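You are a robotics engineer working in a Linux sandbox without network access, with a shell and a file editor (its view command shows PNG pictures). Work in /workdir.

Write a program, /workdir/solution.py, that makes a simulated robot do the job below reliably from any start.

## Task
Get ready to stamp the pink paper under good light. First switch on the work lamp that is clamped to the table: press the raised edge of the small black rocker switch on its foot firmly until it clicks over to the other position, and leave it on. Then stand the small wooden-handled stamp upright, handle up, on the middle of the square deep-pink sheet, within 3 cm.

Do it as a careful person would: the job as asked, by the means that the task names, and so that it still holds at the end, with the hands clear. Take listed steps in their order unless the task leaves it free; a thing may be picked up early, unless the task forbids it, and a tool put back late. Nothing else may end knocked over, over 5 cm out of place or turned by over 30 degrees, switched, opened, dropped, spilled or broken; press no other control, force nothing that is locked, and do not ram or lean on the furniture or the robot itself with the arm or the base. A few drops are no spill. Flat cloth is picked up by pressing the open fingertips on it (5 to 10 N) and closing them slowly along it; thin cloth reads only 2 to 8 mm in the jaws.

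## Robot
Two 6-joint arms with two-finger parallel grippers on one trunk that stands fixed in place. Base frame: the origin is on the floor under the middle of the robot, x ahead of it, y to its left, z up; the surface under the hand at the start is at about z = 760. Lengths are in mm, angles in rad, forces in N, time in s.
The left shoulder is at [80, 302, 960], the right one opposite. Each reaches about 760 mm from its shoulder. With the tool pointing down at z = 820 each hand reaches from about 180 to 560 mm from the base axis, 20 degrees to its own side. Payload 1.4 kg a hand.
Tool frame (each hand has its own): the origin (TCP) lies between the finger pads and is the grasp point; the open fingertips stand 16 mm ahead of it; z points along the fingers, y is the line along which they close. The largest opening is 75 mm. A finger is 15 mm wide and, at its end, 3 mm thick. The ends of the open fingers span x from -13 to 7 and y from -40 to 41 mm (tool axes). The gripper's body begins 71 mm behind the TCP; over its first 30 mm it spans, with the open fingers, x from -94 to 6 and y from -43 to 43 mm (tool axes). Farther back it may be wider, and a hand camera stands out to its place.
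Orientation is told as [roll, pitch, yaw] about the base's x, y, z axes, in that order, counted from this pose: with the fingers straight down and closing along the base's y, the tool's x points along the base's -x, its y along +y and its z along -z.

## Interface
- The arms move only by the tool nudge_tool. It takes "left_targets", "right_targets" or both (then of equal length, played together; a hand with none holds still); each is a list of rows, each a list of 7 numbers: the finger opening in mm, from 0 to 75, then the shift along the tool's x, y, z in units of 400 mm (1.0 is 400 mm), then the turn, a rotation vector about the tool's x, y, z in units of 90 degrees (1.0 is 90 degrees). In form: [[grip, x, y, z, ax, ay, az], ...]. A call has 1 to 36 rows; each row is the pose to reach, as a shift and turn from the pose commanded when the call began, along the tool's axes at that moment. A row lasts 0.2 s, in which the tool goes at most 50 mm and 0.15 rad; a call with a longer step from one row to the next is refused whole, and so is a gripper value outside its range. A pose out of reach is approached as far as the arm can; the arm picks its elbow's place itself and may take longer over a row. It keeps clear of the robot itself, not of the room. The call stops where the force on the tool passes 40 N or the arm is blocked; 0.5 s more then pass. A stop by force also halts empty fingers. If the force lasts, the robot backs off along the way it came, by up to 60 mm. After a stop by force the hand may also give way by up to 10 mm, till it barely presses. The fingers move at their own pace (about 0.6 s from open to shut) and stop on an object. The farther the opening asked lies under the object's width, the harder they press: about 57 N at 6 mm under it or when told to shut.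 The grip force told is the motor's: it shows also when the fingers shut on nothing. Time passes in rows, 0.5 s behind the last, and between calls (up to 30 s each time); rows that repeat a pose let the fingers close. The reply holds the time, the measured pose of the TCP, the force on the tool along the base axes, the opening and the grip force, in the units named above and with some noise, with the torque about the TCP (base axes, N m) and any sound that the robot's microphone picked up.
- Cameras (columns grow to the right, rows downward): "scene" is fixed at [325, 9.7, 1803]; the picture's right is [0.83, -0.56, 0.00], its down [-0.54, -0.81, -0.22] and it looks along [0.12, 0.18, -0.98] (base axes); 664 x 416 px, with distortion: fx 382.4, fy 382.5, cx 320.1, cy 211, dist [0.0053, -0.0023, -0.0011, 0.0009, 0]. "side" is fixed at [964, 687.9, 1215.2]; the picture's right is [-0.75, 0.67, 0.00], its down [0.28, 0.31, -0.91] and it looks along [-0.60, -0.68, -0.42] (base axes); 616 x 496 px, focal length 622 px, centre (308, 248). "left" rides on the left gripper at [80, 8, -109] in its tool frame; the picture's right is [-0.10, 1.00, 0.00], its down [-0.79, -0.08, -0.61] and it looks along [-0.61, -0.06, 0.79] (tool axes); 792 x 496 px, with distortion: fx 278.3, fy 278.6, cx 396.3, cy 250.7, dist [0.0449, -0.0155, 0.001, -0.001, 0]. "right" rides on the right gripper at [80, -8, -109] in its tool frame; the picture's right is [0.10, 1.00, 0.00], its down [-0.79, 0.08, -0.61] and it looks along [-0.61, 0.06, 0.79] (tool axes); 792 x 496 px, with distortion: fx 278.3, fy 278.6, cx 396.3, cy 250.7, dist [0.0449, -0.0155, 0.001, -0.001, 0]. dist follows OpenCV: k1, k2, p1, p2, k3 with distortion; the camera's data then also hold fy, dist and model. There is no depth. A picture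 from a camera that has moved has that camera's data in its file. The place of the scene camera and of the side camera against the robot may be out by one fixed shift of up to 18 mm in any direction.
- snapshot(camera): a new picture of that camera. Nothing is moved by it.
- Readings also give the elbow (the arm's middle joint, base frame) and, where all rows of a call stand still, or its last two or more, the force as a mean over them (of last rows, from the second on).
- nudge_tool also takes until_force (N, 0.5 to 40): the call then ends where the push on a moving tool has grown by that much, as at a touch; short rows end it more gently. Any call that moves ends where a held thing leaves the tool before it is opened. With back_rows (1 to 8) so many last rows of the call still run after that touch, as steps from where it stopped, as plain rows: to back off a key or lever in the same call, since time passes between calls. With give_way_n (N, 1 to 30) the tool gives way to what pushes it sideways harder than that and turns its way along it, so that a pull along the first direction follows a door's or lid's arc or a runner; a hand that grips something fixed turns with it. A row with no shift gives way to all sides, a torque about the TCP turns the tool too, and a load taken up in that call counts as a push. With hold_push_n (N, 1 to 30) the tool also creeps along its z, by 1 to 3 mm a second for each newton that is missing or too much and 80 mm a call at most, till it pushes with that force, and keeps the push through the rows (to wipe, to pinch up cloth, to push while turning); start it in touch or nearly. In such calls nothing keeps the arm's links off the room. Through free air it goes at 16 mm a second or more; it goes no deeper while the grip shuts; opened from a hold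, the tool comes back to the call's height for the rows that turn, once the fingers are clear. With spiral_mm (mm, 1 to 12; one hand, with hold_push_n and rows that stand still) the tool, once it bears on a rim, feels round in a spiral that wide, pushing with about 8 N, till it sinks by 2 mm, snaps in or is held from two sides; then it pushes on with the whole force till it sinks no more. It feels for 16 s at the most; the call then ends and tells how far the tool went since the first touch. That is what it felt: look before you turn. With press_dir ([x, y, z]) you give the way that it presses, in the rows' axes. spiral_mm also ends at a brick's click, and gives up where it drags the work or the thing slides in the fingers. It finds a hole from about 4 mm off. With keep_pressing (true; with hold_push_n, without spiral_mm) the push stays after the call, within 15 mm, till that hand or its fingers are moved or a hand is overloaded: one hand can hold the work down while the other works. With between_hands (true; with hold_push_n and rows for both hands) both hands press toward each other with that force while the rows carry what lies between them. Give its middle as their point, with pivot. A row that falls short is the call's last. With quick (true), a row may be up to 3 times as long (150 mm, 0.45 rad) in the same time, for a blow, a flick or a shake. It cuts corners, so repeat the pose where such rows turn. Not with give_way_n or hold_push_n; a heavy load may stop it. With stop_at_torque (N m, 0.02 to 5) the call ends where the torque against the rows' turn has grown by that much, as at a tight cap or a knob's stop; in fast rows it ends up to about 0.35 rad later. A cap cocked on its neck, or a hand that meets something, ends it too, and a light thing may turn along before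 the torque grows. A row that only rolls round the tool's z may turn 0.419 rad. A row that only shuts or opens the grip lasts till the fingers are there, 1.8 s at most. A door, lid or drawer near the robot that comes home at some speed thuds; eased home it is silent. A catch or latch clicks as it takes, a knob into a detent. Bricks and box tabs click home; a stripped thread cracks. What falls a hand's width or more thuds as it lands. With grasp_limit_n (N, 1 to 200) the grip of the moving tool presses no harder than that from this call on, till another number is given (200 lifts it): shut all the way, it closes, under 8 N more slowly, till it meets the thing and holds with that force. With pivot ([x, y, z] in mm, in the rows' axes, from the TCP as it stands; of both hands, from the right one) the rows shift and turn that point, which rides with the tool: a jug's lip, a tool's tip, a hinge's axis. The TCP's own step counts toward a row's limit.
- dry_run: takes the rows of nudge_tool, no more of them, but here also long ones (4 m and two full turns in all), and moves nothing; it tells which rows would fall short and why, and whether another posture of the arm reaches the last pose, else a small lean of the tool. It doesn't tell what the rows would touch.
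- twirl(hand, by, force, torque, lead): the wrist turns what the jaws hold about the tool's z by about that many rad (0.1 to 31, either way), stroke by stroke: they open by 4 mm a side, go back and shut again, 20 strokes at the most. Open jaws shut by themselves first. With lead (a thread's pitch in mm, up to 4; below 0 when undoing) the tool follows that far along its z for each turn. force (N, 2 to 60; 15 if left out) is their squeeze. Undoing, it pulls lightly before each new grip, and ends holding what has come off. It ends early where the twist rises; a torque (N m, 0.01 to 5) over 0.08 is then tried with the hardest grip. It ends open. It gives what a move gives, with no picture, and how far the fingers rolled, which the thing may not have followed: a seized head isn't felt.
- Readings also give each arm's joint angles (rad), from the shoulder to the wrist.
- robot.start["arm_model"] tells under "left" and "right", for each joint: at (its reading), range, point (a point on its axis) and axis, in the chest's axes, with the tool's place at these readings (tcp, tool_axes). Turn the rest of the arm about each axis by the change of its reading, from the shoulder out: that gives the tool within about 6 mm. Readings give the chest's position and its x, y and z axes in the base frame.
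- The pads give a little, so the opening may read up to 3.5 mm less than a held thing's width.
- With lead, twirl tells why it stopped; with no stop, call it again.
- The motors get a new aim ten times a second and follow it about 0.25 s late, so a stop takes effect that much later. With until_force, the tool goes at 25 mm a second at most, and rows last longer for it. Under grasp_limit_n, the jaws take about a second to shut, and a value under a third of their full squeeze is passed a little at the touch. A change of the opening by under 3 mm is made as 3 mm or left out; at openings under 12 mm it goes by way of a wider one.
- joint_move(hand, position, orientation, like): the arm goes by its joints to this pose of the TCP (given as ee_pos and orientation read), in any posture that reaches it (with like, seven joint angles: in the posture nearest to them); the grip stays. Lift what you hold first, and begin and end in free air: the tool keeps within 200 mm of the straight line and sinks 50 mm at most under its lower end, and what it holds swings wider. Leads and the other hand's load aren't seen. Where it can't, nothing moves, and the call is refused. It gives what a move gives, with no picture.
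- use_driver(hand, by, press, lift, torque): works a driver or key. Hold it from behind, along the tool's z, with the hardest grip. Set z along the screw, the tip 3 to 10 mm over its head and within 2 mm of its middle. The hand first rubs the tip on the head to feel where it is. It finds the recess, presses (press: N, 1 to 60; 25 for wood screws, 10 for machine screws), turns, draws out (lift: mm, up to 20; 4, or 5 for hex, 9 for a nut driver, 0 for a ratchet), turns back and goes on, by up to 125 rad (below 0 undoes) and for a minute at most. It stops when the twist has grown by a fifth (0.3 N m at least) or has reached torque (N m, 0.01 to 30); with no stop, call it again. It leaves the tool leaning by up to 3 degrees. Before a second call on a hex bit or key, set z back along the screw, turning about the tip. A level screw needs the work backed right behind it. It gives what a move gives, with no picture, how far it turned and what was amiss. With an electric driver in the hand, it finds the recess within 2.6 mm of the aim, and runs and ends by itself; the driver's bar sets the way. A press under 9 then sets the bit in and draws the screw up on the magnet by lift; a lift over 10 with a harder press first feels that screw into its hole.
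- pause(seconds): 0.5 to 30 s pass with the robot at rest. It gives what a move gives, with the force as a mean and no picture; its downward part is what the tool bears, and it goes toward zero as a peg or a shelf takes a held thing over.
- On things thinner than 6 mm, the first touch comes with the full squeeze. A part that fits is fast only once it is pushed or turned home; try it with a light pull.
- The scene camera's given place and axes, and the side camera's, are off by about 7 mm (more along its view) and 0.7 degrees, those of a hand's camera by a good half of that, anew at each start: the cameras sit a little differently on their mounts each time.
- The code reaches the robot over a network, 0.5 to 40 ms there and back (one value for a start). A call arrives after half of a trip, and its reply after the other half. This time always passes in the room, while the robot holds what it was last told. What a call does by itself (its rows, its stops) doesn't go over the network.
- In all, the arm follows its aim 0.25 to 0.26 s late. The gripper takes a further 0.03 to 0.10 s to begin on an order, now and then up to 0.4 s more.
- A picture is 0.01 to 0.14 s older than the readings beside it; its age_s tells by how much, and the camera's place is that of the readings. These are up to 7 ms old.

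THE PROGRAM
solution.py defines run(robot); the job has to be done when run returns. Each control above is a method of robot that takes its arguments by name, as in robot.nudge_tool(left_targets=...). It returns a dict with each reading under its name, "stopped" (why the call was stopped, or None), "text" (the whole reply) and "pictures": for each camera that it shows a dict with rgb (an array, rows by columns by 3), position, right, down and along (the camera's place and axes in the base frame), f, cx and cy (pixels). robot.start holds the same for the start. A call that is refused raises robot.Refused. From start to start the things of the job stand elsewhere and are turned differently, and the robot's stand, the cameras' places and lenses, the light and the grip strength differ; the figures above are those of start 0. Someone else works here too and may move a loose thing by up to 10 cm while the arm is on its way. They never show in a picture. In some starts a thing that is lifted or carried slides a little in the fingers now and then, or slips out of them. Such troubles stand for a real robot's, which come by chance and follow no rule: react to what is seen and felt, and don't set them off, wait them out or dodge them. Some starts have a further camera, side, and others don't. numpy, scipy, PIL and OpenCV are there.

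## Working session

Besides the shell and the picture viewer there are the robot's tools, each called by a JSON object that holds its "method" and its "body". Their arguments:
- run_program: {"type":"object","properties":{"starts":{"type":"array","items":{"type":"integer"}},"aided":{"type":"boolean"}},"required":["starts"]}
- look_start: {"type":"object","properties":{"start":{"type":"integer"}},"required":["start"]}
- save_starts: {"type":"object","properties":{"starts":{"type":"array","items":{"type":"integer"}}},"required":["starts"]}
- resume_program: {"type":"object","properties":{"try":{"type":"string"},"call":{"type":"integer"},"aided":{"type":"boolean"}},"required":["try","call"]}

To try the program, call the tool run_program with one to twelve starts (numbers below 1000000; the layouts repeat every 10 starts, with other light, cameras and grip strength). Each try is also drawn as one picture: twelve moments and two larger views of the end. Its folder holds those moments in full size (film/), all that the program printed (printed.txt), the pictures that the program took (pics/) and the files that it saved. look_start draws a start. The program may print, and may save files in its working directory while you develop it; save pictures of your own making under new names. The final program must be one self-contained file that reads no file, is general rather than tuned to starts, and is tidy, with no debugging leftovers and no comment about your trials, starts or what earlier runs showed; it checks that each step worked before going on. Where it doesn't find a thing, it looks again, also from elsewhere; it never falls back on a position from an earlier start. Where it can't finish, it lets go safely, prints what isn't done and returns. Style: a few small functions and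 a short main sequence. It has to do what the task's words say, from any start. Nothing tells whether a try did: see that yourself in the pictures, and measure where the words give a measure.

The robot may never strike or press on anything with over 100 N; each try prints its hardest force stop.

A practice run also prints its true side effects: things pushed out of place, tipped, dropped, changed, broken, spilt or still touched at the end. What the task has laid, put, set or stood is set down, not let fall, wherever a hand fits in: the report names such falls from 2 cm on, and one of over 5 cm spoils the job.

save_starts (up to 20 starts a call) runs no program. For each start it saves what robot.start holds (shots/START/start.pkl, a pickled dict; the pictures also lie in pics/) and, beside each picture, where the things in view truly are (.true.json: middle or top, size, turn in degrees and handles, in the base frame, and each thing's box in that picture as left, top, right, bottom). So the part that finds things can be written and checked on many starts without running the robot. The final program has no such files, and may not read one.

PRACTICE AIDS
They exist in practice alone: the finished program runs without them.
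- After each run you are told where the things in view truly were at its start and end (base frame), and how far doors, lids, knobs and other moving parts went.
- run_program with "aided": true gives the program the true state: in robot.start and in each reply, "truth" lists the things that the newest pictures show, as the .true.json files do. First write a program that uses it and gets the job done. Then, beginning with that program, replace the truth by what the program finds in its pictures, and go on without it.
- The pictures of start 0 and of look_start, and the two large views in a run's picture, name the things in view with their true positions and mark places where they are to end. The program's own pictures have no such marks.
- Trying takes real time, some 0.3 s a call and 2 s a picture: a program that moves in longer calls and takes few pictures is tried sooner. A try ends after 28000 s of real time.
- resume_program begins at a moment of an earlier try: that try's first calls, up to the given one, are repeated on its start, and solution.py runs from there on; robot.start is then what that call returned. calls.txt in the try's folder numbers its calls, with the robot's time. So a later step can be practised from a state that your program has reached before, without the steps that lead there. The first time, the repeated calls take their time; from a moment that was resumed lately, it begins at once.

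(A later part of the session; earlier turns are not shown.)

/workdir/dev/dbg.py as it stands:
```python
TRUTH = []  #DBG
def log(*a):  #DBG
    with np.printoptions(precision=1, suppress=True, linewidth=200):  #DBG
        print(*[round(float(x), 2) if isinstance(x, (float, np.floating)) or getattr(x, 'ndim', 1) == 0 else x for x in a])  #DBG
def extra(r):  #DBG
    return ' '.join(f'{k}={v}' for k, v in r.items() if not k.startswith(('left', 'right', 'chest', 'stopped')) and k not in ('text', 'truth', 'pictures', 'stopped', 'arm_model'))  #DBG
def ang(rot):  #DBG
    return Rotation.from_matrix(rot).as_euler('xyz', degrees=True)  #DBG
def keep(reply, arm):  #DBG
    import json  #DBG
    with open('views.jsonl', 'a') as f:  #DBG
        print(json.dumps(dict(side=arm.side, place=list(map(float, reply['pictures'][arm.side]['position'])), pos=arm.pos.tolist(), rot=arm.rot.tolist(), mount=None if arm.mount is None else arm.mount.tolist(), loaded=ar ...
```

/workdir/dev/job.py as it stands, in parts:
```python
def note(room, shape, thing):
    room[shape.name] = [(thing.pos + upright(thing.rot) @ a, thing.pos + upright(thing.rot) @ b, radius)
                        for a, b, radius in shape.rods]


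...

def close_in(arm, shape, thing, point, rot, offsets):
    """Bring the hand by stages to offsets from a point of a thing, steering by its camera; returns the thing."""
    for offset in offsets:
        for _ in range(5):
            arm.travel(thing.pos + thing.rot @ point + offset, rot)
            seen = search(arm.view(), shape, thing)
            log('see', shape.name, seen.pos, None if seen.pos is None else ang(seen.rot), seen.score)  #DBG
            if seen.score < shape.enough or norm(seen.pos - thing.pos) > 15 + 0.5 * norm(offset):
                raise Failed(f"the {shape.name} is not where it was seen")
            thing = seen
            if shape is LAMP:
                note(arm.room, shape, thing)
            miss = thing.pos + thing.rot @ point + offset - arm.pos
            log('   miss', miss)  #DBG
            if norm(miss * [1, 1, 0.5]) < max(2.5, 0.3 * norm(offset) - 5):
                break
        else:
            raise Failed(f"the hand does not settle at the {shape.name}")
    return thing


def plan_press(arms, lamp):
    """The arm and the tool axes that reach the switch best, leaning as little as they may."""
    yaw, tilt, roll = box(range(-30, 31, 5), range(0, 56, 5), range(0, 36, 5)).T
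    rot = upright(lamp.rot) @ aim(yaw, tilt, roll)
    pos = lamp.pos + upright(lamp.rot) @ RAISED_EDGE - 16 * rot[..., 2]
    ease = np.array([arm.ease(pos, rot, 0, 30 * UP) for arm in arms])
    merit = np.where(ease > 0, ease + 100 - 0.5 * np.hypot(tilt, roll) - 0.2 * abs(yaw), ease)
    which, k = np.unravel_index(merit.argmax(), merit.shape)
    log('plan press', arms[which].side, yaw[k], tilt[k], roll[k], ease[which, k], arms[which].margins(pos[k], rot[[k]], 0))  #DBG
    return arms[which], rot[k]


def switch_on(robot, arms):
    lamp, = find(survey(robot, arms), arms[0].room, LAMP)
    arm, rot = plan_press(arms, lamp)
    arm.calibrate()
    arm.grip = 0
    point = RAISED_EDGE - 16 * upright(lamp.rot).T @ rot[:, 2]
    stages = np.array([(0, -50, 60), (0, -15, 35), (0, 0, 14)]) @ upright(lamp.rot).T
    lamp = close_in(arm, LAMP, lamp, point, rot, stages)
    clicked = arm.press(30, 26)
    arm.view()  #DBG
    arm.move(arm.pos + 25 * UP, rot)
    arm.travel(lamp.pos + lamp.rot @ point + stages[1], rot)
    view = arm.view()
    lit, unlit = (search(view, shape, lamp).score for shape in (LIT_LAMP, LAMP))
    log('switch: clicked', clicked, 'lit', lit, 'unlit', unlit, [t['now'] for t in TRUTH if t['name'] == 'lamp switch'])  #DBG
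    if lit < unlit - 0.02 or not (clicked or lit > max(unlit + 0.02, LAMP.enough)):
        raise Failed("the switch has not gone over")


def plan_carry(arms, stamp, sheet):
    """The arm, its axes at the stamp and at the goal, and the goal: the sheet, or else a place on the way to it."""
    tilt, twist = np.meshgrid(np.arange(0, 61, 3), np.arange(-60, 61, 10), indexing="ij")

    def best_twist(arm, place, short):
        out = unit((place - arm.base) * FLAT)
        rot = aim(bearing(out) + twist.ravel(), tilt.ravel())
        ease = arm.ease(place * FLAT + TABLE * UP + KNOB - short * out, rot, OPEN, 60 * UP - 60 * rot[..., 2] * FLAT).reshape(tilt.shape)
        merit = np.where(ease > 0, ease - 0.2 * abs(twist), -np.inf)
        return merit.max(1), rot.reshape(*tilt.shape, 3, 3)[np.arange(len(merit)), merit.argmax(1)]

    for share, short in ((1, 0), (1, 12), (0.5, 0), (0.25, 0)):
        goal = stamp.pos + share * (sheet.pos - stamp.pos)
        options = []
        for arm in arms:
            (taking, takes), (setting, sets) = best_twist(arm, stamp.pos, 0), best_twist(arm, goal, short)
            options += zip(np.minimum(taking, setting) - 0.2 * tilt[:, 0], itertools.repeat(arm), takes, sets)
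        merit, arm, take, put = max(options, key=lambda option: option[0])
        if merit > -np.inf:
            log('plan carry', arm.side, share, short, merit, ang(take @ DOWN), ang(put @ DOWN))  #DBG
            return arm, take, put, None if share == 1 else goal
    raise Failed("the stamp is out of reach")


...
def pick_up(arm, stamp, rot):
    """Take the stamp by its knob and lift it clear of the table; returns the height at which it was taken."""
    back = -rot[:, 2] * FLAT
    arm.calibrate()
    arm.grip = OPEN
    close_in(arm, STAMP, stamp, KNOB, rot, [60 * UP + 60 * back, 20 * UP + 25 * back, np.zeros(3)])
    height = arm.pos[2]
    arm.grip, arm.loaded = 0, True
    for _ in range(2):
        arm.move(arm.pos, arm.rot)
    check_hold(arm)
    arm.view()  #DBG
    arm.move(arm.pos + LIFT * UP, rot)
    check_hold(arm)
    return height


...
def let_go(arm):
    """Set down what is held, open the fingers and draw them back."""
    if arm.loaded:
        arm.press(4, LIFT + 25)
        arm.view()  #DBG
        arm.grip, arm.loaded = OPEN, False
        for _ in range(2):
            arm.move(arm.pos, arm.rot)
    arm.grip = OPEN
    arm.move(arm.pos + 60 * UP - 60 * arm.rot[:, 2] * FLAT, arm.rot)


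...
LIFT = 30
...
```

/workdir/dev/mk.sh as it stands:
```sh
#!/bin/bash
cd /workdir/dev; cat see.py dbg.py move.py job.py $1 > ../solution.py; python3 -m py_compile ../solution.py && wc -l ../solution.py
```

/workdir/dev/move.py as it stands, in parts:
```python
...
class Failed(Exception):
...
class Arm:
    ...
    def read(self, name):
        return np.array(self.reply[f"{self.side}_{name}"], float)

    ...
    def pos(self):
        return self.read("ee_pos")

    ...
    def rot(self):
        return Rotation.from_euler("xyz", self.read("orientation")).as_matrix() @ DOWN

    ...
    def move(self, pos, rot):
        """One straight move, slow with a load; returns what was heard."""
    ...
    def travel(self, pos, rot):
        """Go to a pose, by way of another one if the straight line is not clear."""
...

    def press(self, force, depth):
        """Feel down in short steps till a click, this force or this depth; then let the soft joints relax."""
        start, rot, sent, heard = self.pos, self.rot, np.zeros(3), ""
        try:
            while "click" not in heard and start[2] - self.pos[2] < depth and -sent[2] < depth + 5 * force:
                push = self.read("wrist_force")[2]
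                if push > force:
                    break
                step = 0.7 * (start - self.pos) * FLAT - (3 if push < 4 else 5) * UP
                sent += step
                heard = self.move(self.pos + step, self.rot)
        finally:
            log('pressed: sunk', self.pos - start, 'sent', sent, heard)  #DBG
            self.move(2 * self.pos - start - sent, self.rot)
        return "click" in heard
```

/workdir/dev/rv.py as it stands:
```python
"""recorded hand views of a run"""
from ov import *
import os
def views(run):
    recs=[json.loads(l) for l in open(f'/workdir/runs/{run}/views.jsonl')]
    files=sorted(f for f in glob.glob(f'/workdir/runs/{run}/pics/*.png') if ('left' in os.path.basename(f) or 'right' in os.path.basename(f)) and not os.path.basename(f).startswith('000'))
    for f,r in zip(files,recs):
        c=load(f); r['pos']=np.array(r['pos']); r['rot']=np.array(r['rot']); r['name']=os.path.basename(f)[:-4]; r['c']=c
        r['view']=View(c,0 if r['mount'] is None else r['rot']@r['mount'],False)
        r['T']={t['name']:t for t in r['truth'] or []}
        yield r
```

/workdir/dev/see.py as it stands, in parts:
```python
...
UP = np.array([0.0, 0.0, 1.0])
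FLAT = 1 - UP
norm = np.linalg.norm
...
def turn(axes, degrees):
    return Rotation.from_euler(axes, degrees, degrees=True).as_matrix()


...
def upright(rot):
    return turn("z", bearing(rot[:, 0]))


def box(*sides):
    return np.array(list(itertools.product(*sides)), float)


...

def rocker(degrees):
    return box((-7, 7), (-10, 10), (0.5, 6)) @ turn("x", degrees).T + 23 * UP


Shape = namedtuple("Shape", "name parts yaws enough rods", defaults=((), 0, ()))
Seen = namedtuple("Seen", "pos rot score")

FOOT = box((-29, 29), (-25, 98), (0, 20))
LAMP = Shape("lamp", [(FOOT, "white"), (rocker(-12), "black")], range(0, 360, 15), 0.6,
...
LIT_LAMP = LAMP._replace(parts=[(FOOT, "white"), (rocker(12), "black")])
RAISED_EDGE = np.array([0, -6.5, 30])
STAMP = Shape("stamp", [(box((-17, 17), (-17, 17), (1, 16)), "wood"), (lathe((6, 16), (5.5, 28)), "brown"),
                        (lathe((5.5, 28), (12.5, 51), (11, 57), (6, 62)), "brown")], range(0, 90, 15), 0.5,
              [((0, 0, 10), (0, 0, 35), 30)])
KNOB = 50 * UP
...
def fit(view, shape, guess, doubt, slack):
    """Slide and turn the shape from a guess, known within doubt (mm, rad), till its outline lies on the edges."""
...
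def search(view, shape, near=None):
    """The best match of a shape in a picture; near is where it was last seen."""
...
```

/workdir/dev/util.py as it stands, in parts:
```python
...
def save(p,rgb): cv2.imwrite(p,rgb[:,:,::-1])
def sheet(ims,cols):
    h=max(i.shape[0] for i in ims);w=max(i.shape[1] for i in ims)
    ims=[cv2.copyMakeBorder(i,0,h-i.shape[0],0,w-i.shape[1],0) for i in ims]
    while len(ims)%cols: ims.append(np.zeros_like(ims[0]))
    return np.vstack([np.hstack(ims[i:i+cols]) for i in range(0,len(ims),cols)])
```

View /tmp/a.png

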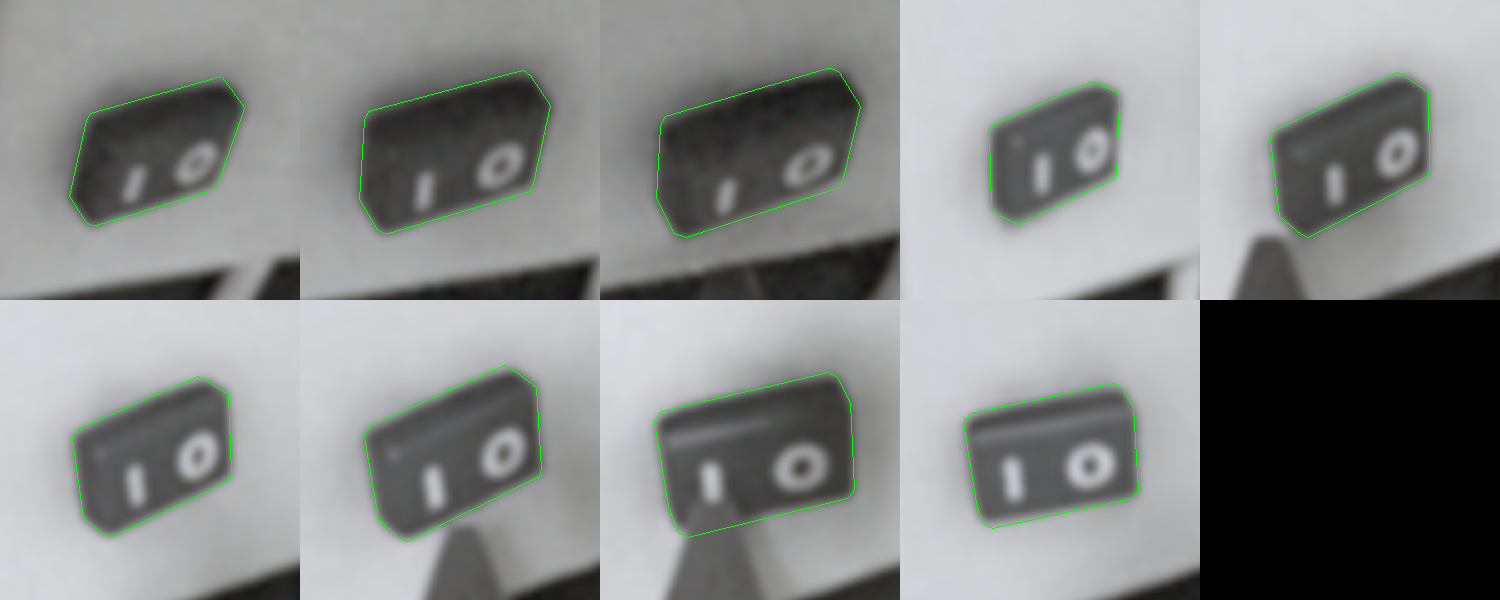

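```bash
cd /workdir/dev; python3 - <<'E'
s=open('see.py').read()
s=s.replace('''def rocker(degrees):
    return box((-7, 7), (-10, 10), (0.5, 6)) @ turn("x", degrees).T + 23 * UP


''','')
a=s.index('FOOT = box'); b=s.index('RAISED_EDGE')
s=s[:a]+'''ROCKER = Shape("switch", [(box((-6.8, 6.8), (-10.2, 10.2), (-2.7, 2.7)), "black")])
ROCKER_MIDDLE = 26.2 * UP
LAMP = Shape("lamp", [(box((-29, 29), (-25, 98), (0, 20)), "white"),
                      (ROCKER.parts[0][0] @ turn("x", -12).T + ROCKER_MIDDLE + [0, 0.7, 0], "black")], range(0, 360, 15), 0.6,
             [((0, 50, 0), (0, 50, 495), 26), ((0, 50, 495), (0, -380, 495), 32), ((-60, -403, 455), (60, -403, 455), 70)])
'''+s[b:]
open('see.py','w').write(s)
s=open('move.py').read()
a=s.index('    def press(')
s=s[:a]+'''    def press(self, spot, force, depth):
        """Feel down over a spot till a click, this force or this depth; then let the soft joints relax."""
        start, sent, heard = self.pos, np.zeros(3), ""
        try:
            while "click" not in heard and start[2] - self.pos[2] < depth and -sent[2] < depth + 5 * force:
                push = self.read("wrist_force")[2]
                if push > force and sent[2] < 0:
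                    break
                step = 0.7 * (spot - self.pos) * FLAT - (3 if push < 4 else 5) * UP
                sent += step
                heard = self.move(self.pos + step, self.rot)
        finally:
            log('pressed: sunk', self.pos - start, 'sent', sent, heard)  #DBG
            self.move(2 * self.pos - start - sent, self.rot)
        return "click" in heard
'''
open('move.py','w').write(s)
s=open('job.py').read()
a=s.index('def close_in'); b=s.index('def plan_press')
s=s[:a]+'''def close_in(arm, shape, thing, point, rot, offsets):
    """Bring the hand by stages to offsets from a point of a thing, steering by its camera; returns the point."""
    for offset in offsets:
        arm.travel(thing.pos + thing.rot @ point + offset, rot)
        seen = search(arm.view(), shape, thing)
        log('see', shape.name, seen.pos, None if seen.pos is None else ang(seen.rot), seen.score)  #DBG
        if seen.score < 0.8 * shape.enough or norm(seen.pos - thing.pos) > 10 + 0.6 * norm(offset):
            raise Failed(f"the {shape.name} is not where it was seen")
        thing = seen
        if shape is LAMP:
            note(arm.room, shape, thing)
        log('   miss', thing.pos + thing.rot @ point + offset - arm.pos)  #DBG
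    return thing


'''+s[b:]
a=s.index('    stages = np.array([(0, -50'); b=s.index('def plan_carry')
s=s[:a]+'''    stages = np.array([(0, -50, 65), (0, -18, 42), (0, 0, 26), (0, 0, 13)]) @ upright(lamp.rot).T
    lamp = close_in(arm, LAMP, lamp, point, rot, stages)
    spot = lamp.pos + lamp.rot @ point
    clicked = arm.press(spot, 30, arm.pos[2] - spot[2] + 10)
    arm.view()  #DBG
    arm.move(spot + stages[2], rot)
    arm.move(spot + stages[1], rot)
    view = arm.view()
    lamp = fit(view, LAMP, lamp, [10, 10, 10, 0.02, 0.02, 0.02], 6)
    rocker = fit(view, ROCKER, Seen(lamp.pos + lamp.rot @ ROCKER_MIDDLE, lamp.rot, 0), [3, 3, 3, 0.5, 0.02, 0.02], 3)
    over = rocker.rot[:, 1] @ lamp.rot[:, 2] > -0.03
    log('switch: clicked', clicked, 'angle', np.degrees(rocker.rot[:, 1] @ lamp.rot[:, 2]), rocker.score, [t['now'] for t in TRUTH if t['name'] == 'lamp switch'])  #DBG
    if not (over if rocker.score > 0.6 else clicked):
        raise Failed("the switch has not gone over")


'''+s[b:]
s=s.replace('''    close_in(arm, STAMP, stamp, KNOB, rot, [60 * UP + 60 * back, 20 * UP + 25 * back, np.zeros(3)])
''','''    stamp = close_in(arm, STAMP, stamp, KNOB, rot, np.outer((1, 0.5, 0.25, 0), 60 * UP + 60 * back))
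    if norm(stamp.pos + stamp.rot @ KNOB - arm.pos) > 7:
        raise Failed("the fingers are not beside the stamp's knob")
''')
s=s.replace("arm.press(4, LIFT + 25)","arm.press(arm.pos, 4, LIFT + 25)")
open('job.py','w').write(s)
E
./mk.sh
```

```text
583 ../solution.py
```

{"method": "run_program", "body": {"starts": [1,0], "aided": true}}

```text
start 1: the program ran to its end; ended at 104 s after 83 calls; force stops 0; side effects: none; picture: runs/005_start1/film.png
truly, at the start (base frame, mm): lamp switch middle [485.0, 211.0, 785.0], turned to -12.0 degrees (shut -12.0, open 12.0); star stamp middle [394.0, -110.0, 791.0], turned -32.0 degrees; pink sheet middle [620.0, 60.0, 760.0], its own corners [[540.0, 127.0, 760.0], [553.0, -20.0, 760.0], [700.0, -7.0, 760.0], [687.0, 140.0, 760.0]], 100% lying open; green paper offcut middle [435.0, -275.0, 761.0], its own corners [[415.0, -246.0, 761.0], [445.0, -309.0, 762.0], [455.0, -304.0, 762.0], [426.0, -241.0, 761.0]], 100% lying open; pink paper offcut middle [485.0, -265.0, 761.0], its own corners [[491.0, -237.0, 761.0], [463.0, -284.0, 761.0], [480.0, -294.0, 761.0], [507.0, -246.0, 761.0]], 100% lying open; purple paper offcut middle [545.0, -288.0, 761.0], its own corners [[521.0, -289.0, 761.0], [563.0, -304.0, 762.0], [569.0, -287.0, 762.0], [527.0, -272.0, 761.0]], 100% lying open; pink woven strip middle [475.0, -135.0, 760.0], its own corners [[454.0, -55.0, 760.0], [471.0, -217.0, 760.0], [496.0, -214.0, 760.0], [479.0, -53.0, 760.0]], 100% lying open; orange woven strip middle [505.0, -132.0, 761.0], its own corners [[484.0, -50.0, 761.0], [501.0, -215.0, 761.0], [526.0, -213.0, 761.0], [509.0, -48.0, 761.0]], 100% lying open; woven paper mat middle [520.0, -130.0, 761.0], its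 own corners [[428.0, -64.0, 760.0], [443.0, -213.0, 760.0], [612.0, -196.0, 760.0], [597.0, -46.0, 760.0]], 100% lying open; purple woven strip middle [535.0, -128.0, 761.0], its own corners [[514.0, -49.0, 760.0], [531.0, -210.0, 760.0], [556.0, -208.0, 760.0], [539.0, -47.0, 760.0]], 100% lying open; white woven strip middle [565.0, -125.0, 761.0], its own corners [[544.0, -44.0, 761.0], [561.0, -209.0, 761.0], [586.0, -206.0, 760.0], [568.0, -41.0, 760.0]], 100% lying open; artificial rose posy middle [656.0, -360.0, 781.0], turned -90.0 degrees; folded white sheet middle [514.0, -562.0, 762.0], its own corners [[567.0, -449.0, 760.0], [607.0, -652.0, 760.0], [606.0, -654.0, 761.0], [563.0, -448.0, 761.0]], 52% lying open; lamp head middle [484.0, -193.0, 1208.0], turned to 0.0 degrees (shut 0.0, open 45.0); lamp arm middle [485.0, 72.0, 1253.0], turned to 0.0 degrees (shut 0.0, open 60.0); eraser middle [725.0, -480.0, 766.0], turned -110.0 degrees
truly, at the end (base frame, mm): lamp switch middle [485.0, 209.0, 785.0], turned to 12.0 degrees (shut -12.0, open 12.0); star stamp middle [623.0, 61.0, 791.0], turned -8.0 degrees; pink sheet middle [624.0, 66.0, 760.0], its own corners [[547.0, 137.0, 760.0], [553.0, -11.0, 760.0], [701.0, -5.0, 760.0], [695.0, 143.0, 760.0]], 100% lying open; green paper offcut middle [435.0, -275.0, 761.0], its own corners [[415.0, -246.0, 761.0], [445.0, -309.0, 762.0], [455.0, -304.0, 762.0], [426.0, -241.0, 761.0]], 100% lying open; pink paper offcut middle [485.0, -265.0, 761.0], its own corners [[491.0, -237.0, 761.0], [463.0, -284.0, 761.0], [480.0, -294.0, 761.0], [507.0, -246.0, 761.0]], 100% lying open; folded white sheet middle [514.0, -562.0, 762.0], its own corners [[567.0, -449.0, 760.0], [607.0, -652.0, 760.0], [606.0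, -654.0, 761.0], [563.0, -448.0, 761.0]], 52% lying open; purple paper offcut middle [545.0, -288.0, 761.0], its own corners [[521.0, -289.0, 761.0], [563.0, -304.0, 762.0], [569.0, -287.0, 762.0], [527.0, -272.0, 761.0]], 100% lying open; pink woven strip middle [475.0, -135.0, 760.0], its own corners [[454.0, -55.0, 760.0], [471.0, -217.0, 760.0], [496.0, -214.0, 760.0], [479.0, -53.0, 760.0]], 100% lying open; artificial rose posy middle [656.0, -360.0, 781.0], turned -90.0 degrees; orange woven strip middle [505.0, -132.0, 761.0], its own corners [[484.0, -50.0, 761.0], [501.0, -215.0, 761.0], [526.0, -213.0, 761.0], [509.0, -48.0, 761.0]], 100% lying open; woven paper mat middle [520.0, -130.0, 761.0], its own corners [[428.0, -64.0, 760.0], [443.0, -213.0, 760.0], [612.0, -196.0, 760.0], [597.0, -46.0, 760.0]], 100% lying open; purple woven strip middle [535.0, -128.0, 761.0], its own corners [[514.0, -49.0, 760.0], [531.0, -210.0, 760.0], [556.0, -208.0, 760.0], [539.0, -47.0, 760.0]], 100% lying open; lamp head middle [484.0, -193.0, 1208.0], turned to 0.0 degrees (shut 0.0, open 45.0); white woven strip middle [565.0, -125.0, 761.0], its own corners [[544.0, -44.0, 761.0], [561.0, -209.0, 761.0], [586.0, -206.0, 760.0], [568.0, -41.0, 760.0]], 100% lying open
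truly, parts that move: lamp switch turns from -12 (shut) to 12 (open) degrees: -12 at the start, -12 to 12 on the way, 12 at the end; lamp head turns from 0 (shut) to 45 (open) degrees: 0 at the start, 0 to 0 on the way, 0 at the end; lamp arm turns from 0 (shut) to 60 (open) degrees: 0 at the start, 0 to 0 on the way, 0 at the end; blue ink pad lid turns from 0 (shut) to 125 (open) degrees: -0 at the start, -0 to -0 on the way, -0 at the end
 err [ 0.2 -0.3  3.2] [-0.  -0.1  0.1] F [ 2.9 -3.  -0.5] w 22.2  t=74.3
  move l [618.3  62.  824.5] err [ 0.6 -0.6  0.8] [-0.1 -0.2  0. ] F [ 2.9 -2.2  0.3] w 22.2  t=75.4
  move l [618.5  61.9 822.3] err [ 0.5 -0.2  1.5] [-0.2 -0.2 -0.1] F [ 3.5 -1.7  0.8] w 22.0  t=76.5
  move l [618.5  62.  820.8] err [ 0.4 -0.5  2.2] [-0.  -0.1  0. ] F [ 1.7 -1.5  0.4] w 22.2  t=77.7
  move l [618.5  61.9 820. ] err [-0.3  0.1 -0.6] [0. 0. 0.] F [ 1.1 -1.1  0.4] w 22.2  t=78.8
  move l [618.3  62.1 816.4] err [ 0.8 -0.2  3.1] [-0.1 -0.3 -0.1] F [ 0.8 -0.7  1.5] w 22.2  t=79.9
  move l [618.5  62.  816.5] err [ 0.2 -0.2  1.3] [-0.1  0.  -0.1] F [ 0.5 -0.3 -0.4] w 22.5  t=81.0
  move l [618.4  62.  814.8] err [-0.  -0.3  0.5] [-0.1 -0.2  0.2] F [ 0.6 -0.7  1.4] w 22.2  t=82.1
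  move l [618.3  62.  812.3] err [ 0.6 -0.2  2. ] [-0.1 -0.2 -0.1] F [-0.1 -0.3  0.9] w 22.2  t=83.2
  move l [618.5  62.  811.3] err [-0.4 -0.1  0.8] [-0.  0.  0.] F [ 0.6 -1.4  1.3] w 22.0  t=84.3
  move l [618.2  62.  809.1] err [ 1.2 -0.4  2.2] [-0.1 -0.3 -0.1] F [-0.2 -0.2  1.9] w 22.0  t=85.5
  move l [618.6  62.  808.3] err [-0.7  0.3 -0.3] [0.  0.1 0. ] F [-0.5 -0.1  1.6] w 22.0  t=86.6
  move l [618.2  62.2 805. ] err [ 0.9 -0.5  2.7] [-0.2 -0.2  0.1] F [-1.8  1.2  1.5] w 22.2  t=87.7
  move l [618.5  62.  804.7] err [ 2.3 -1.3  2.8] [-0.3 -0.5 -0.1] F [-0.8  0.5  2.4] w 22.2  t=88.8
  move l [619.   61.7 804.5] err [ 3.7 -1.5  3. ] [-0.2 -0.8 -0. ] F [ 2.1 -1.8  4.6] w 22.2  t=89.9
pressed: sunk [  4.4  -1.9 -27.2] sent [ -7.1   4.6 -60. ] 
  move l [634.2  53.7 840.3] err [ -5.4   3.8 -12.4] [0.7 1.4 0.2] F [-6.3  2.4  0.1] w 22.2  t=91.4
  move l [628.8  57.5 827.9] err [ 0.   0.3 -0.2] [-0.   0.1 -0.2] F [-4.4  0.6  0.8] w 74.5  t=93.0
  move l [628.8  57.8 827.7] err [ 0.   0.  -0.1] [0. 0. 0.] F [-3.3  1.6  0.6] w 74.5  t=94.2
  move l [593.2  74.1 887.6] err [ 2.2 -1.3 -7.2] [0.2 0.1 0.1] F [ 4.8 -2.5 -0.5] w 74.5  t=95.7
after [622.7  59.1 757.1] 0.79 [620.8  66.  758.7] 0.77
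  move l [559.8  88.9 910.4] err [-0.1 -0.2 -0.7] [ 0.1  0.3 -0. ] F [ 5.3 -2.3 -1. ] w 74.5  t=97.4
after [624.4  54.5 755. ] 0.78 [618.4  63.3 758. ] 0.81
 travel left legs 2 here/there 61.72 84.96
  move l [323.1 247.2 909.9] err [1.5 0.7 6. ] [ 0.3 -0.6  0.2] F [ 4.5 -1.3  1.9] w 74.5  t=100.7
  move l [286.6 405.7 910. ] err [-3.3 -1.3 -2.7] [-0.2  0.2 -0.5] F [-2.7 -1.9 -1.8] w 74.5  t=104.0
found stamp True [622.2  54.2 759.7] 0.55
found pink sheet True [622.2  59.4 763.1] 0.84
RESULT [-0.1 -5.2 -3.4]

start 0: the program ran to its end; ended at 97 s after 76 calls; force stops 0; side effects: none; picture: runs/005_start0/film.png
truly, at the start (base frame, mm): lamp switch middle [635.0, 361.0, 785.0], turned to -12.0 degrees (shut -12.0, open 12.0); star stamp middle [389.0, 64.0, 791.0], turned 9.0 degrees; pink sheet middle [770.0, 210.0, 760.0], its own corners [[690.0, 277.0, 760.0], [703.0, 130.0, 760.0], [850.0, 143.0, 760.0], [837.0, 290.0, 760.0]], 100% lying open; green paper offcut middle [585.0, -125.0, 761.0], its own corners [[565.0, -96.0, 761.0], [595.0, -159.0, 762.0], [605.0, -154.0, 762.0], [576.0, -91.0, 761.0]], 100% lying open; folded white sheet middle [664.0, -412.0, 762.0], its own corners [[717.0, -299.0, 760.0], [757.0, -502.0, 760.0], [756.0, -504.0, 761.0], [713.0, -298.0, 761.0]], 52% lying open; pink paper offcut middle [635.0, -115.0, 761.0], its own corners [[641.0, -87.0, 761.0], [613.0, -134.0, 761.0], [630.0, -144.0, 761.0], [657.0, -96.0, 761.0]], 100% lying open; purple paper offcut middle [695.0, -138.0, 761.0], its own corners [[671.0, -139.0, 761.0], [713.0, -154.0, 762.0], [719.0, -137.0, 762.0], [677.0, -122.0, 761.0]], 100% lying open; lamp arm middle [635.0, 222.0, 1253.0], turned to 0.0 degrees (shut 0.0, open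 60.0); pink woven strip middle [625.0, 15.0, 760.0], its own corners [[604.0, 95.0, 760.0], [621.0, -67.0, 760.0], [646.0, -64.0, 760.0], [629.0, 97.0, 760.0]], 100% lying open; artificial rose posy middle [806.0, -210.0, 781.0], turned -90.0 degrees; orange woven strip middle [655.0, 18.0, 761.0], its own corners [[634.0, 100.0, 761.0], [651.0, -65.0, 761.0], [676.0, -63.0, 761.0], [659.0, 102.0, 761.0]], 100% lying open; woven paper mat middle [670.0, 20.0, 761.0], its own corners [[578.0, 86.0, 760.0], [593.0, -63.0, 760.0], [762.0, -46.0, 760.0], [747.0, 104.0, 760.0]], 100% lying open; red mechanical pencil middle [704.0, -587.0, 764.0], turned 114.0 degrees
truly, at the end (base frame, mm): lamp switch middle [635.0, 359.0, 785.0], turned to 12.0 degrees (shut -12.0, open 12.0); star stamp middle [754.0, 215.0, 791.0], turned 38.0 degrees; pink sheet middle [771.0, 208.0, 760.0], its own corners [[690.0, 275.0, 760.0], [704.0, 128.0, 760.0], [851.0, 141.0, 760.0], [838.0, 288.0, 760.0]], 100% lying open; middle table drawer middle [470.0, -400.0, 660.0], slid to 0.0 (shut 0.0, open 320.0); folded white sheet middle [664.0, -412.0, 762.0], its own corners [[717.0, -299.0, 760.0], [757.0, -502.0, 760.0], [756.0, -504.0, 761.0], [713.0, -298.0, 761.0]], 52% lying open; green paper offcut middle [585.0, -125.0, 761.0], its own corners [[565.0, -96.0, 761.0], [595.0, -159.0, 762.0], [605.0, -154.0, 762.0], [576.0, -91.0, 761.0]], 100% lying open; left table drawer middle [470.0, 90.0, 660.0], slid to -0.0 (shut 0.0, open 320.0)
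truly, parts that move: lamp switch turns from -12 (shut) to 12 (open) degrees: -12 at the start, -12 to 12 on the way, 12 at the end; lamp arm turns from 0 (shut) to 60 (open) degrees: 0 at the start, 0 to 0 on the way, 0 at the end; left table drawer slides from 0 (shut) to 320 (open) mm: -0 at the start, -0 to -0 on the way, -0 at the end; lamp head turns from 0 (shut) to 45 (open) degrees: 0 at the start, 0 to 0 on the way, 0 at the end; middle table drawer slides from 0 (shut) to 320 (open) mm: 0 at the start, 0 to 0 on the way, 0 at the end; blue ink pad lid turns from 0 (shut) to 125 (open) degrees: -0 at the start, -0 to -0 on the way, -0 at the end
 F [-3.7 -0.3  0.9] w 22.4  t=62.2
  move l [760.8 214.9 829.7] err [ 0.9 -0.5 -1.3] [-0.  -0.1 -0.1] F [ 0.4 -0.4  0.6] w 22.4  t=63.4
  move l [760.9 214.8 825.4] err [ 0.3  0.2 -1. ] [0.  0.1 0. ] F [ 4.3 -0.8  0.4] w 22.4  t=64.5
  move l [760.7 214.9 821.4] err [-2.2  0.  -8.5] [ 0.   0.5 -0. ] F [ 5.9 -0.6 -0.9] w 22.4  t=65.6
  move l [759.9 214.9 809.9] err [0.8 0.  7.2] [-0.1 -0.6  0. ] F [-8.1 -0.2 -1. ] w 22.4  t=66.8
  move l [760.6 214.9 814.1] err [0.5 0.  1.5] [-0.  -0.1 -0.1] F [ 2.4 -0.6  0.9] w 22.4  t=67.9
  move l [760.7 214.9 812.6] err [ 0.3 -0.2  2.7] [0. 0. 0.] F [-3.9 -0.2  0.7] w 22.4  t=69.1
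  move l [760.6 214.8 812.3] err [ 1.  -0.   0.4] [-0.1 -0.4  0. ] F [ 2.6 -2.   1.1] w 22.4  t=70.2
  move l [760.8 214.9 809.7] err [ 2.5 -0.3  2.8] [-0.1 -0.8  0. ] F [ 5.7 -0.6  0.3] w 22.4  t=71.4
  move l [761.3 214.8 809.5] err [ 1.5 -0.2  3.1] [-0.1 -0.7  0. ] F [ 8.3 -1.   0.9] w 22.4  t=72.5
  move l [761.2 214.8 809.6] err [ 1.5 -0.1  3. ] [-0.  -0.2  0. ] F [ 9.5 -1.3  2. ] w 22.4  t=73.7
  move l [761.2 214.8 809.6] err [ 1. -0.  3.] [-0.  -0.6  0.1] F [ 6.8 -1.3  1.2] w 22.4  t=74.8
  move l [761.  214.9 809.6] err [1.1 0.2 2.7] [-0.  -0.3  0.1] F [ 6.6 -1.6  2.9] w 22.4  t=75.9
  move l [761.  215.  809.3] err [ 0.7 -0.6  3. ] [-0.1 -0.4 -0.2] F [ 6.1 -1.7  2.9] w 22.4  t=77.1
  move l [760.9 214.8 809.3] err [ 0.6 -0.2  2.8] [-0.  -0.3  0.1] F [2.  0.3 4.3] w 22.4  t=78.2
pressed: sunk [  1.   -0.4 -21.5] sent [-10.9   1.4 -51. ] 
  move l [773.4 212.7 841.6] err [ -8.8   1.7 -22.6] [ 0.4  3.3 -0. ] F [-9.2  0.4  1.8] w 22.4  t=79.8
  move l [764.6 214.4 819. ] err [ 0.6 -0.7  1.4] [0. 0. 0.] F [-1.5 -0.6 -0.1] w 74.9  t=81.4
  move l [765.2 213.7 820.4] err [0. 0. 0.] [0. 0. 0.] F [-2.2  0.8  0.8] w 74.9  t=82.6
  move l [715.3 220.4 880.4] err [ -0.7   0.1 -11.7] [0.2 1.1 0. ] F [ 6.9 -0.9 -1. ] w 74.9  t=84.1
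after [766.9 217.  759.9] 0.71 [775.7 212.3 764.3] 0.73
  move l [665.3 227.1 898.7] err [ 0.7 -1.7 -0.3] [0.  0.1 0. ] F [ 5.7 -1.1 -0.7] w 74.9  t=86.0
after [758.8 220.1 764.3] 0.72 [773.3 213.4 764.8] 0.78
  move l [286.6 405.7 910. ] err [4.1 3.2 0.8] [-0.1 -0.9  0. ] F [ 3.3  0.6 -0.1] w 74.9  t=90.4
found pink sheet True [762.7 204.7 764.1] 0.82
  move l [259.2 132.9 980. ] err [-6.8  2.5 -0.1] [-0.1  0.1  0. ] F [-2.9  1.9 -1.9] w 74.9  t=94.0
  move l [286.6 405.7 910. ] err [-1.  -1.9 -0.7] [ 0.2  0.5 -0.4] F [-3.2 -1.6  0.3] w 74.9  t=97.5
found stamp False [782.8 177.2 764.1] 0.7
RESULT [ 20.1 -27.5  -0. ]
```

```bash
cd /workdir; for s in 1 0; do grep -v '^  move' runs/005_start$s/printed.txt | cut -c1-150; echo; done; grep -A14 'plan carry' runs/005_start0/printed.txt | grep move | cut -c1-130; cd dev; cat > t3.py <<'E'
from rv import *
import sys
ims=[]
for run in sys.argv[1:]:
    R=list(views(run)); k=[i for i,r in enumerate(R) if r['loaded']]
    for r in [R[i] for i in (k[0],k[1],k[2],k[3],k[-1],k[-1]+1)]:
        ims.append(cv2.resize(r['c']['rgb'],(528,331)))
        print(run,r['name'],r['pos'],[(n,r['T'][n]['centre'],r['T'][n].get('tilt')) for n in ('star stamp','pink sheet') if n in r['T']])
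save('/tmp/a.png',sheet(ims,3))
E
python3 t3.py 005_start1 005_start0
```

```text
found lamp True [486.5 204.6 763. ] 0.86
found stamp True [ 391.3 -112.7  760.9] 0.71
found lamp True [486.6 204.7 762.8] 0.86
plan press left 0.0 5.0 20.0 65.0 (array([18.3]), array([43.2]))
fingers left [ 2.2  0.2 -2.2] 0.55
 travel left legs 1 here/there 52.07 4.74
see lamp [475.6 210.8 754.6] [0.5 2.2 2.3] 0.84
   miss [-8.2  8.4 -9.4]
see lamp [479.6 211.8 755.3] [-0.8  1.2  2.1] 0.81
   miss [ 5.8 -0.4 10.6]
see lamp [480.4 211.4 757. ] [-1.1  0.7  1.9] 0.8
   miss [ 1.1 -0.2  1.1]
see lamp [481.  211.6 756.3] [-1.1  0.8  1.8] 0.79
   miss [-1.5  1.3 -7.1]
pressed: sunk [ -1.1   0.1 -21.9] sent [ -5.4   1.6 -37. ] click
switch: clicked True angle 7.29 0.84 [12.0]
 travel left legs 2 here/there 33.47 98.1
found stamp True [ 391.4 -112.7  760.5] 0.57
found pink sheet True [618.1  53.3 763.1] 0.94
plan carry left 1 0 57.2 [ -0.  -39.  -51.2] [  0.  -39.  -23.8]
see stamp [ 387.9 -114.8  756.6] [ -2.3   3.1 -34.4] 0.88
   miss [ 1.7 -5.7 -8.1]
see stamp [ 389.9 -113.3  757.8] [ -2.7   3.6 -34.1] 0.87
   miss [2.4 1.1 0.4]
see stamp [ 393.1 -112.7  758. ] [ -1.8   4.2 -34.4] 0.87
   miss [3.6 1.1 0.3]
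see stamp [ 394.8 -110.2  759.2] [ -2.    4.4 -34.3] 0.86
   miss [3.7 3.9 0.6]
see sheet [ 820.2 -178.1  619.9] [ 5.3 -3.4 12.7] 0.8
   held (array([ 4.4, -2.8, -3.7]), array([ 2.2,  3.8, -5.9])) 0.88
 travel left legs 1 here/there 58.92 2.22
see sheet [619.3  58.6 754.5] [-2.   2.5  3.5] 0.89
   held (array([ 0.4,  0.5, -2.1]), array([ 3.9, -1.8, -4.4])) 0.86
 travel left legs 1 here/there 2.47 34.69
see sheet [619.3  62.2 759.2] [-2.5  2.2  3.7] 0.81
   held (array([ 3.3, -0.7, -3.7]), array([ 5.3,  0.7, -3.1])) 0.84
see sheet [618.7  61.7 759.7] [ 2.   2.3 93.8] 0.82
   held (array([ 4.1, -1.6, -4.3]), array([ 4.6, -1.2, -6.4])) 0.89
pressed: sunk [  4.4  -1.9 -27.2] sent [ -7.1   4.6 -60. ] 
after [622.7  59.1 757.1] 0.79 [620.8  66.  758.7] 0.77
after [624.4  54.5 755. ] 0.78 [618.4  63.3 758. ] 0.81
 travel left legs 2 here/there 61.72 84.96
found stamp True [622.2  54.2 759.7] 0.55
found pink sheet True [622.2  59.4 763.1] 0.84
RESULT [-0.1 -5.2 -3.4]

found lamp True [629.4 357.2 761.9] 0.8
found stamp True [384.9  63.4 762.7] 0.59
found lamp True [629.4 357.3 761.8] 0.81
plan press left 0.0 30.0 20.0 65.0 (array([21.1]), array([46.6]))
fingers left [-5.3  2.3  0.1] 0.55
see lamp [639.3 367.7 764.7] [ 5.3 -1.9 -1.5] 0.69
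   miss [ 6.8  8.  -0.7]
see lamp [637.4 364.7 762.4] [ 4.6 -2.2 -2.2] 0.71
   miss [-2.6 -4.6 -3.2]
see lamp [638.3 364.6 761.2] [ 3.5 -2.6 -2.8] 0.68
   miss [-1.6  2.  -2.8]
see lamp [639.8 363.3 760.8] [ 3.6 -3.  -2.8] 0.59
   miss [ 2.7 -2.1  0.1]
pressed: sunk [ 5.4 -3.1 -8.7] sent [ 13.   -2.7 -22. ] click
switch: clicked True angle 9.62 0.75 [12.0]
found stamp True [385.1  63.5 762.8] 0.62
found pink sheet True [762.1 206.5 763.9] 0.9
plan carry left 1 0 23.28 [  0. -57. -36.] [  0.  -57.   -7.6]
see stamp [399.7  61.  762. ] [ 3.  -1.9 10.2] 0.92
   miss [14.8 -5.8 -6.1]
see stamp [400.7  58.3 760.9] [ 2.6 -1.8  6.5] 0.91
   miss [ 2.8 -2.  -0.1]
see stamp [398.5  59.2 762.4] [ 4.5 -0.5  6.6] 0.9
   miss [-0.5 -1.3  1. ]
see stamp [396.5  58.5 762.8] [ 4.5 -0.6  4.7] 0.88
   miss [-2.7 -0.9  0.4]
see sheet [772.4 212.7 764.3] [ 3.7 -1.4  4. ] 0.64
   held (array([ 3.4, -1.2, -0.7]), array([-0.4, -2.8, 38. ])) 0.9
see sheet [772.2 212.4 763.6] [ 3.7 -1.4  3.8] 0.83
   held (array([ 4.7, -1.3, -1. ]), array([-0.9, -0.4, 33.2])) 0.89
 travel left legs 1 here/there 50.26 3.35
see sheet [772.1 212.9 763.7] [ 3.7 -1.4  3.8] 0.84
   held (array([ 6.3, -1.1, -1.4]), array([-1.6,  0.8, 33.2])) 0.83
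 travel left legs 1 here/there 2.54 3.42
see sheet [772.1 211.8 764.3] [ 3.7 -1.5  3.8] 0.8
   held (array([ 6.5, -1.7, -1.6]), array([-0.9, -0. , 33.9])) 0.86
pressed: sunk [  1.   -0.4 -21.5] sent [-10.9   1.4 -51. ] 
after [766.9 217.  759.9] 0.71 [775.7 212.3 764.3] 0.73
after [758.8 220.1 764.3] 0.72 [773.3 213.4 764.8] 0.78
found pink sheet True [762.7 204.7 764.1] 0.82
found stamp False [782.8 177.2 764.1] 0.7
RESULT [ 20.1 -27.5  -0. ]

  move l [344.5  93.2 872.8] err [-1.5  0.3  5.2] [-0.5  0.4  0.3] F [-0.3  2.1  1.8] w 74.9  t=37.6
  move l [378.2  72.9 841.9] err [-1.9 -0.2 -1. ] [ 0.1 -0.1 -0.1] F [-3.1  1.8  2.1] w 74.9  t=39.3
  move l [389.2  63.3 825.8] err [-0.3  0.7  0.4] [0.3 0.1 0. ] F [-3.2  1.   1.5] w 74.9  t=40.8
  move l [398.6  55.3 812.2] err [0.5 0.1 0.1] [ 0.2  0.1 -0.2] F [-2.1  2.   2.6] w 74.9  t=42.3
  move l [399.1  55.4 812.3] err [ 0.  -0.3 -0.7] [0. 0. 0.] F [-1.8  1.8  0.9] w 22.4  t=44.0
  move l [399.1  55.1 811.6] err [0.1 0.1 0. ] [-0.  0.  0.] F [-2.3  0.7  0.6] w 22.4  t=45.2
005_start1 052_left [ 396.7 -116.6  809.6] [('star stamp', [392.0, -114.0, 792.0], 6), ('pink sheet', [620.0, 60.0, 760.0], None)]
005_start1 056_left [499.9 102.5 841.7] [('star stamp', [493.0, 103.0, 826.0], 4), ('pink sheet', [620.0, 60.0, 760.0], None)]
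005_start1 058_left [603.4 -43.9 853.1] [('star stamp', [597.0, -42.0, 837.0], 8), ('pink sheet', [620.0, 60.0, 760.0], None)]
005_start1 061_left [612.8  57.6 822.4] [('star stamp', [605.0, 59.0, 807.0], 9), ('pink sheet', [620.0, 60.0, 760.0], None)]
005_start1 089_left [628.8  57.5 827.9] [('star stamp', [621.0, 58.0, 812.0], 8), ('pink sheet', [623.0, 67.0, 760.0], None)]
005_start1 094_left [595.4  72.8 880.4] [('star stamp', [623.0, 61.0, 791.0], 0), ('pink sheet', [624.0, 66.0, 760.0], None)]
005_start0 043_left [399.2  55.2 811.6] [('star stamp', [390.0, 65.0, 791.0], 2), ('pink sheet', [770.0, 210.0, 760.0], None)]
005_start0 047_left [635.6 220.  853.1] [('star stamp', [625.0, 222.0, 834.0], 4), ('pink sheet', [770.0, 210.0, 760.0], None)]
005_start0 049_left [712.9 220.2 841.7] [('star stamp', [703.0, 223.0, 822.0], 3), ('pink sheet', [770.0, 210.0, 760.0], None)]
005_start0 052_left [763.6 214.6 844. ] [('star stamp', [754.0, 218.0, 823.0], 3), ('pink sheet', [770.0, 210.0, 760.0], None)]
005_start0 077_left [764.6 214.4 819. ] [('star stamp', [755.0, 218.0, 798.0], 3), ('pink sheet', [771.0, 210.0, 760.0], None)]
005_start0 081_left [714.6 220.5 868.7] [('star stamp', [754.0, 215.0, 791.0], 0), ('pink sheet', [771.0, 208.0, 760.0], None)]
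```

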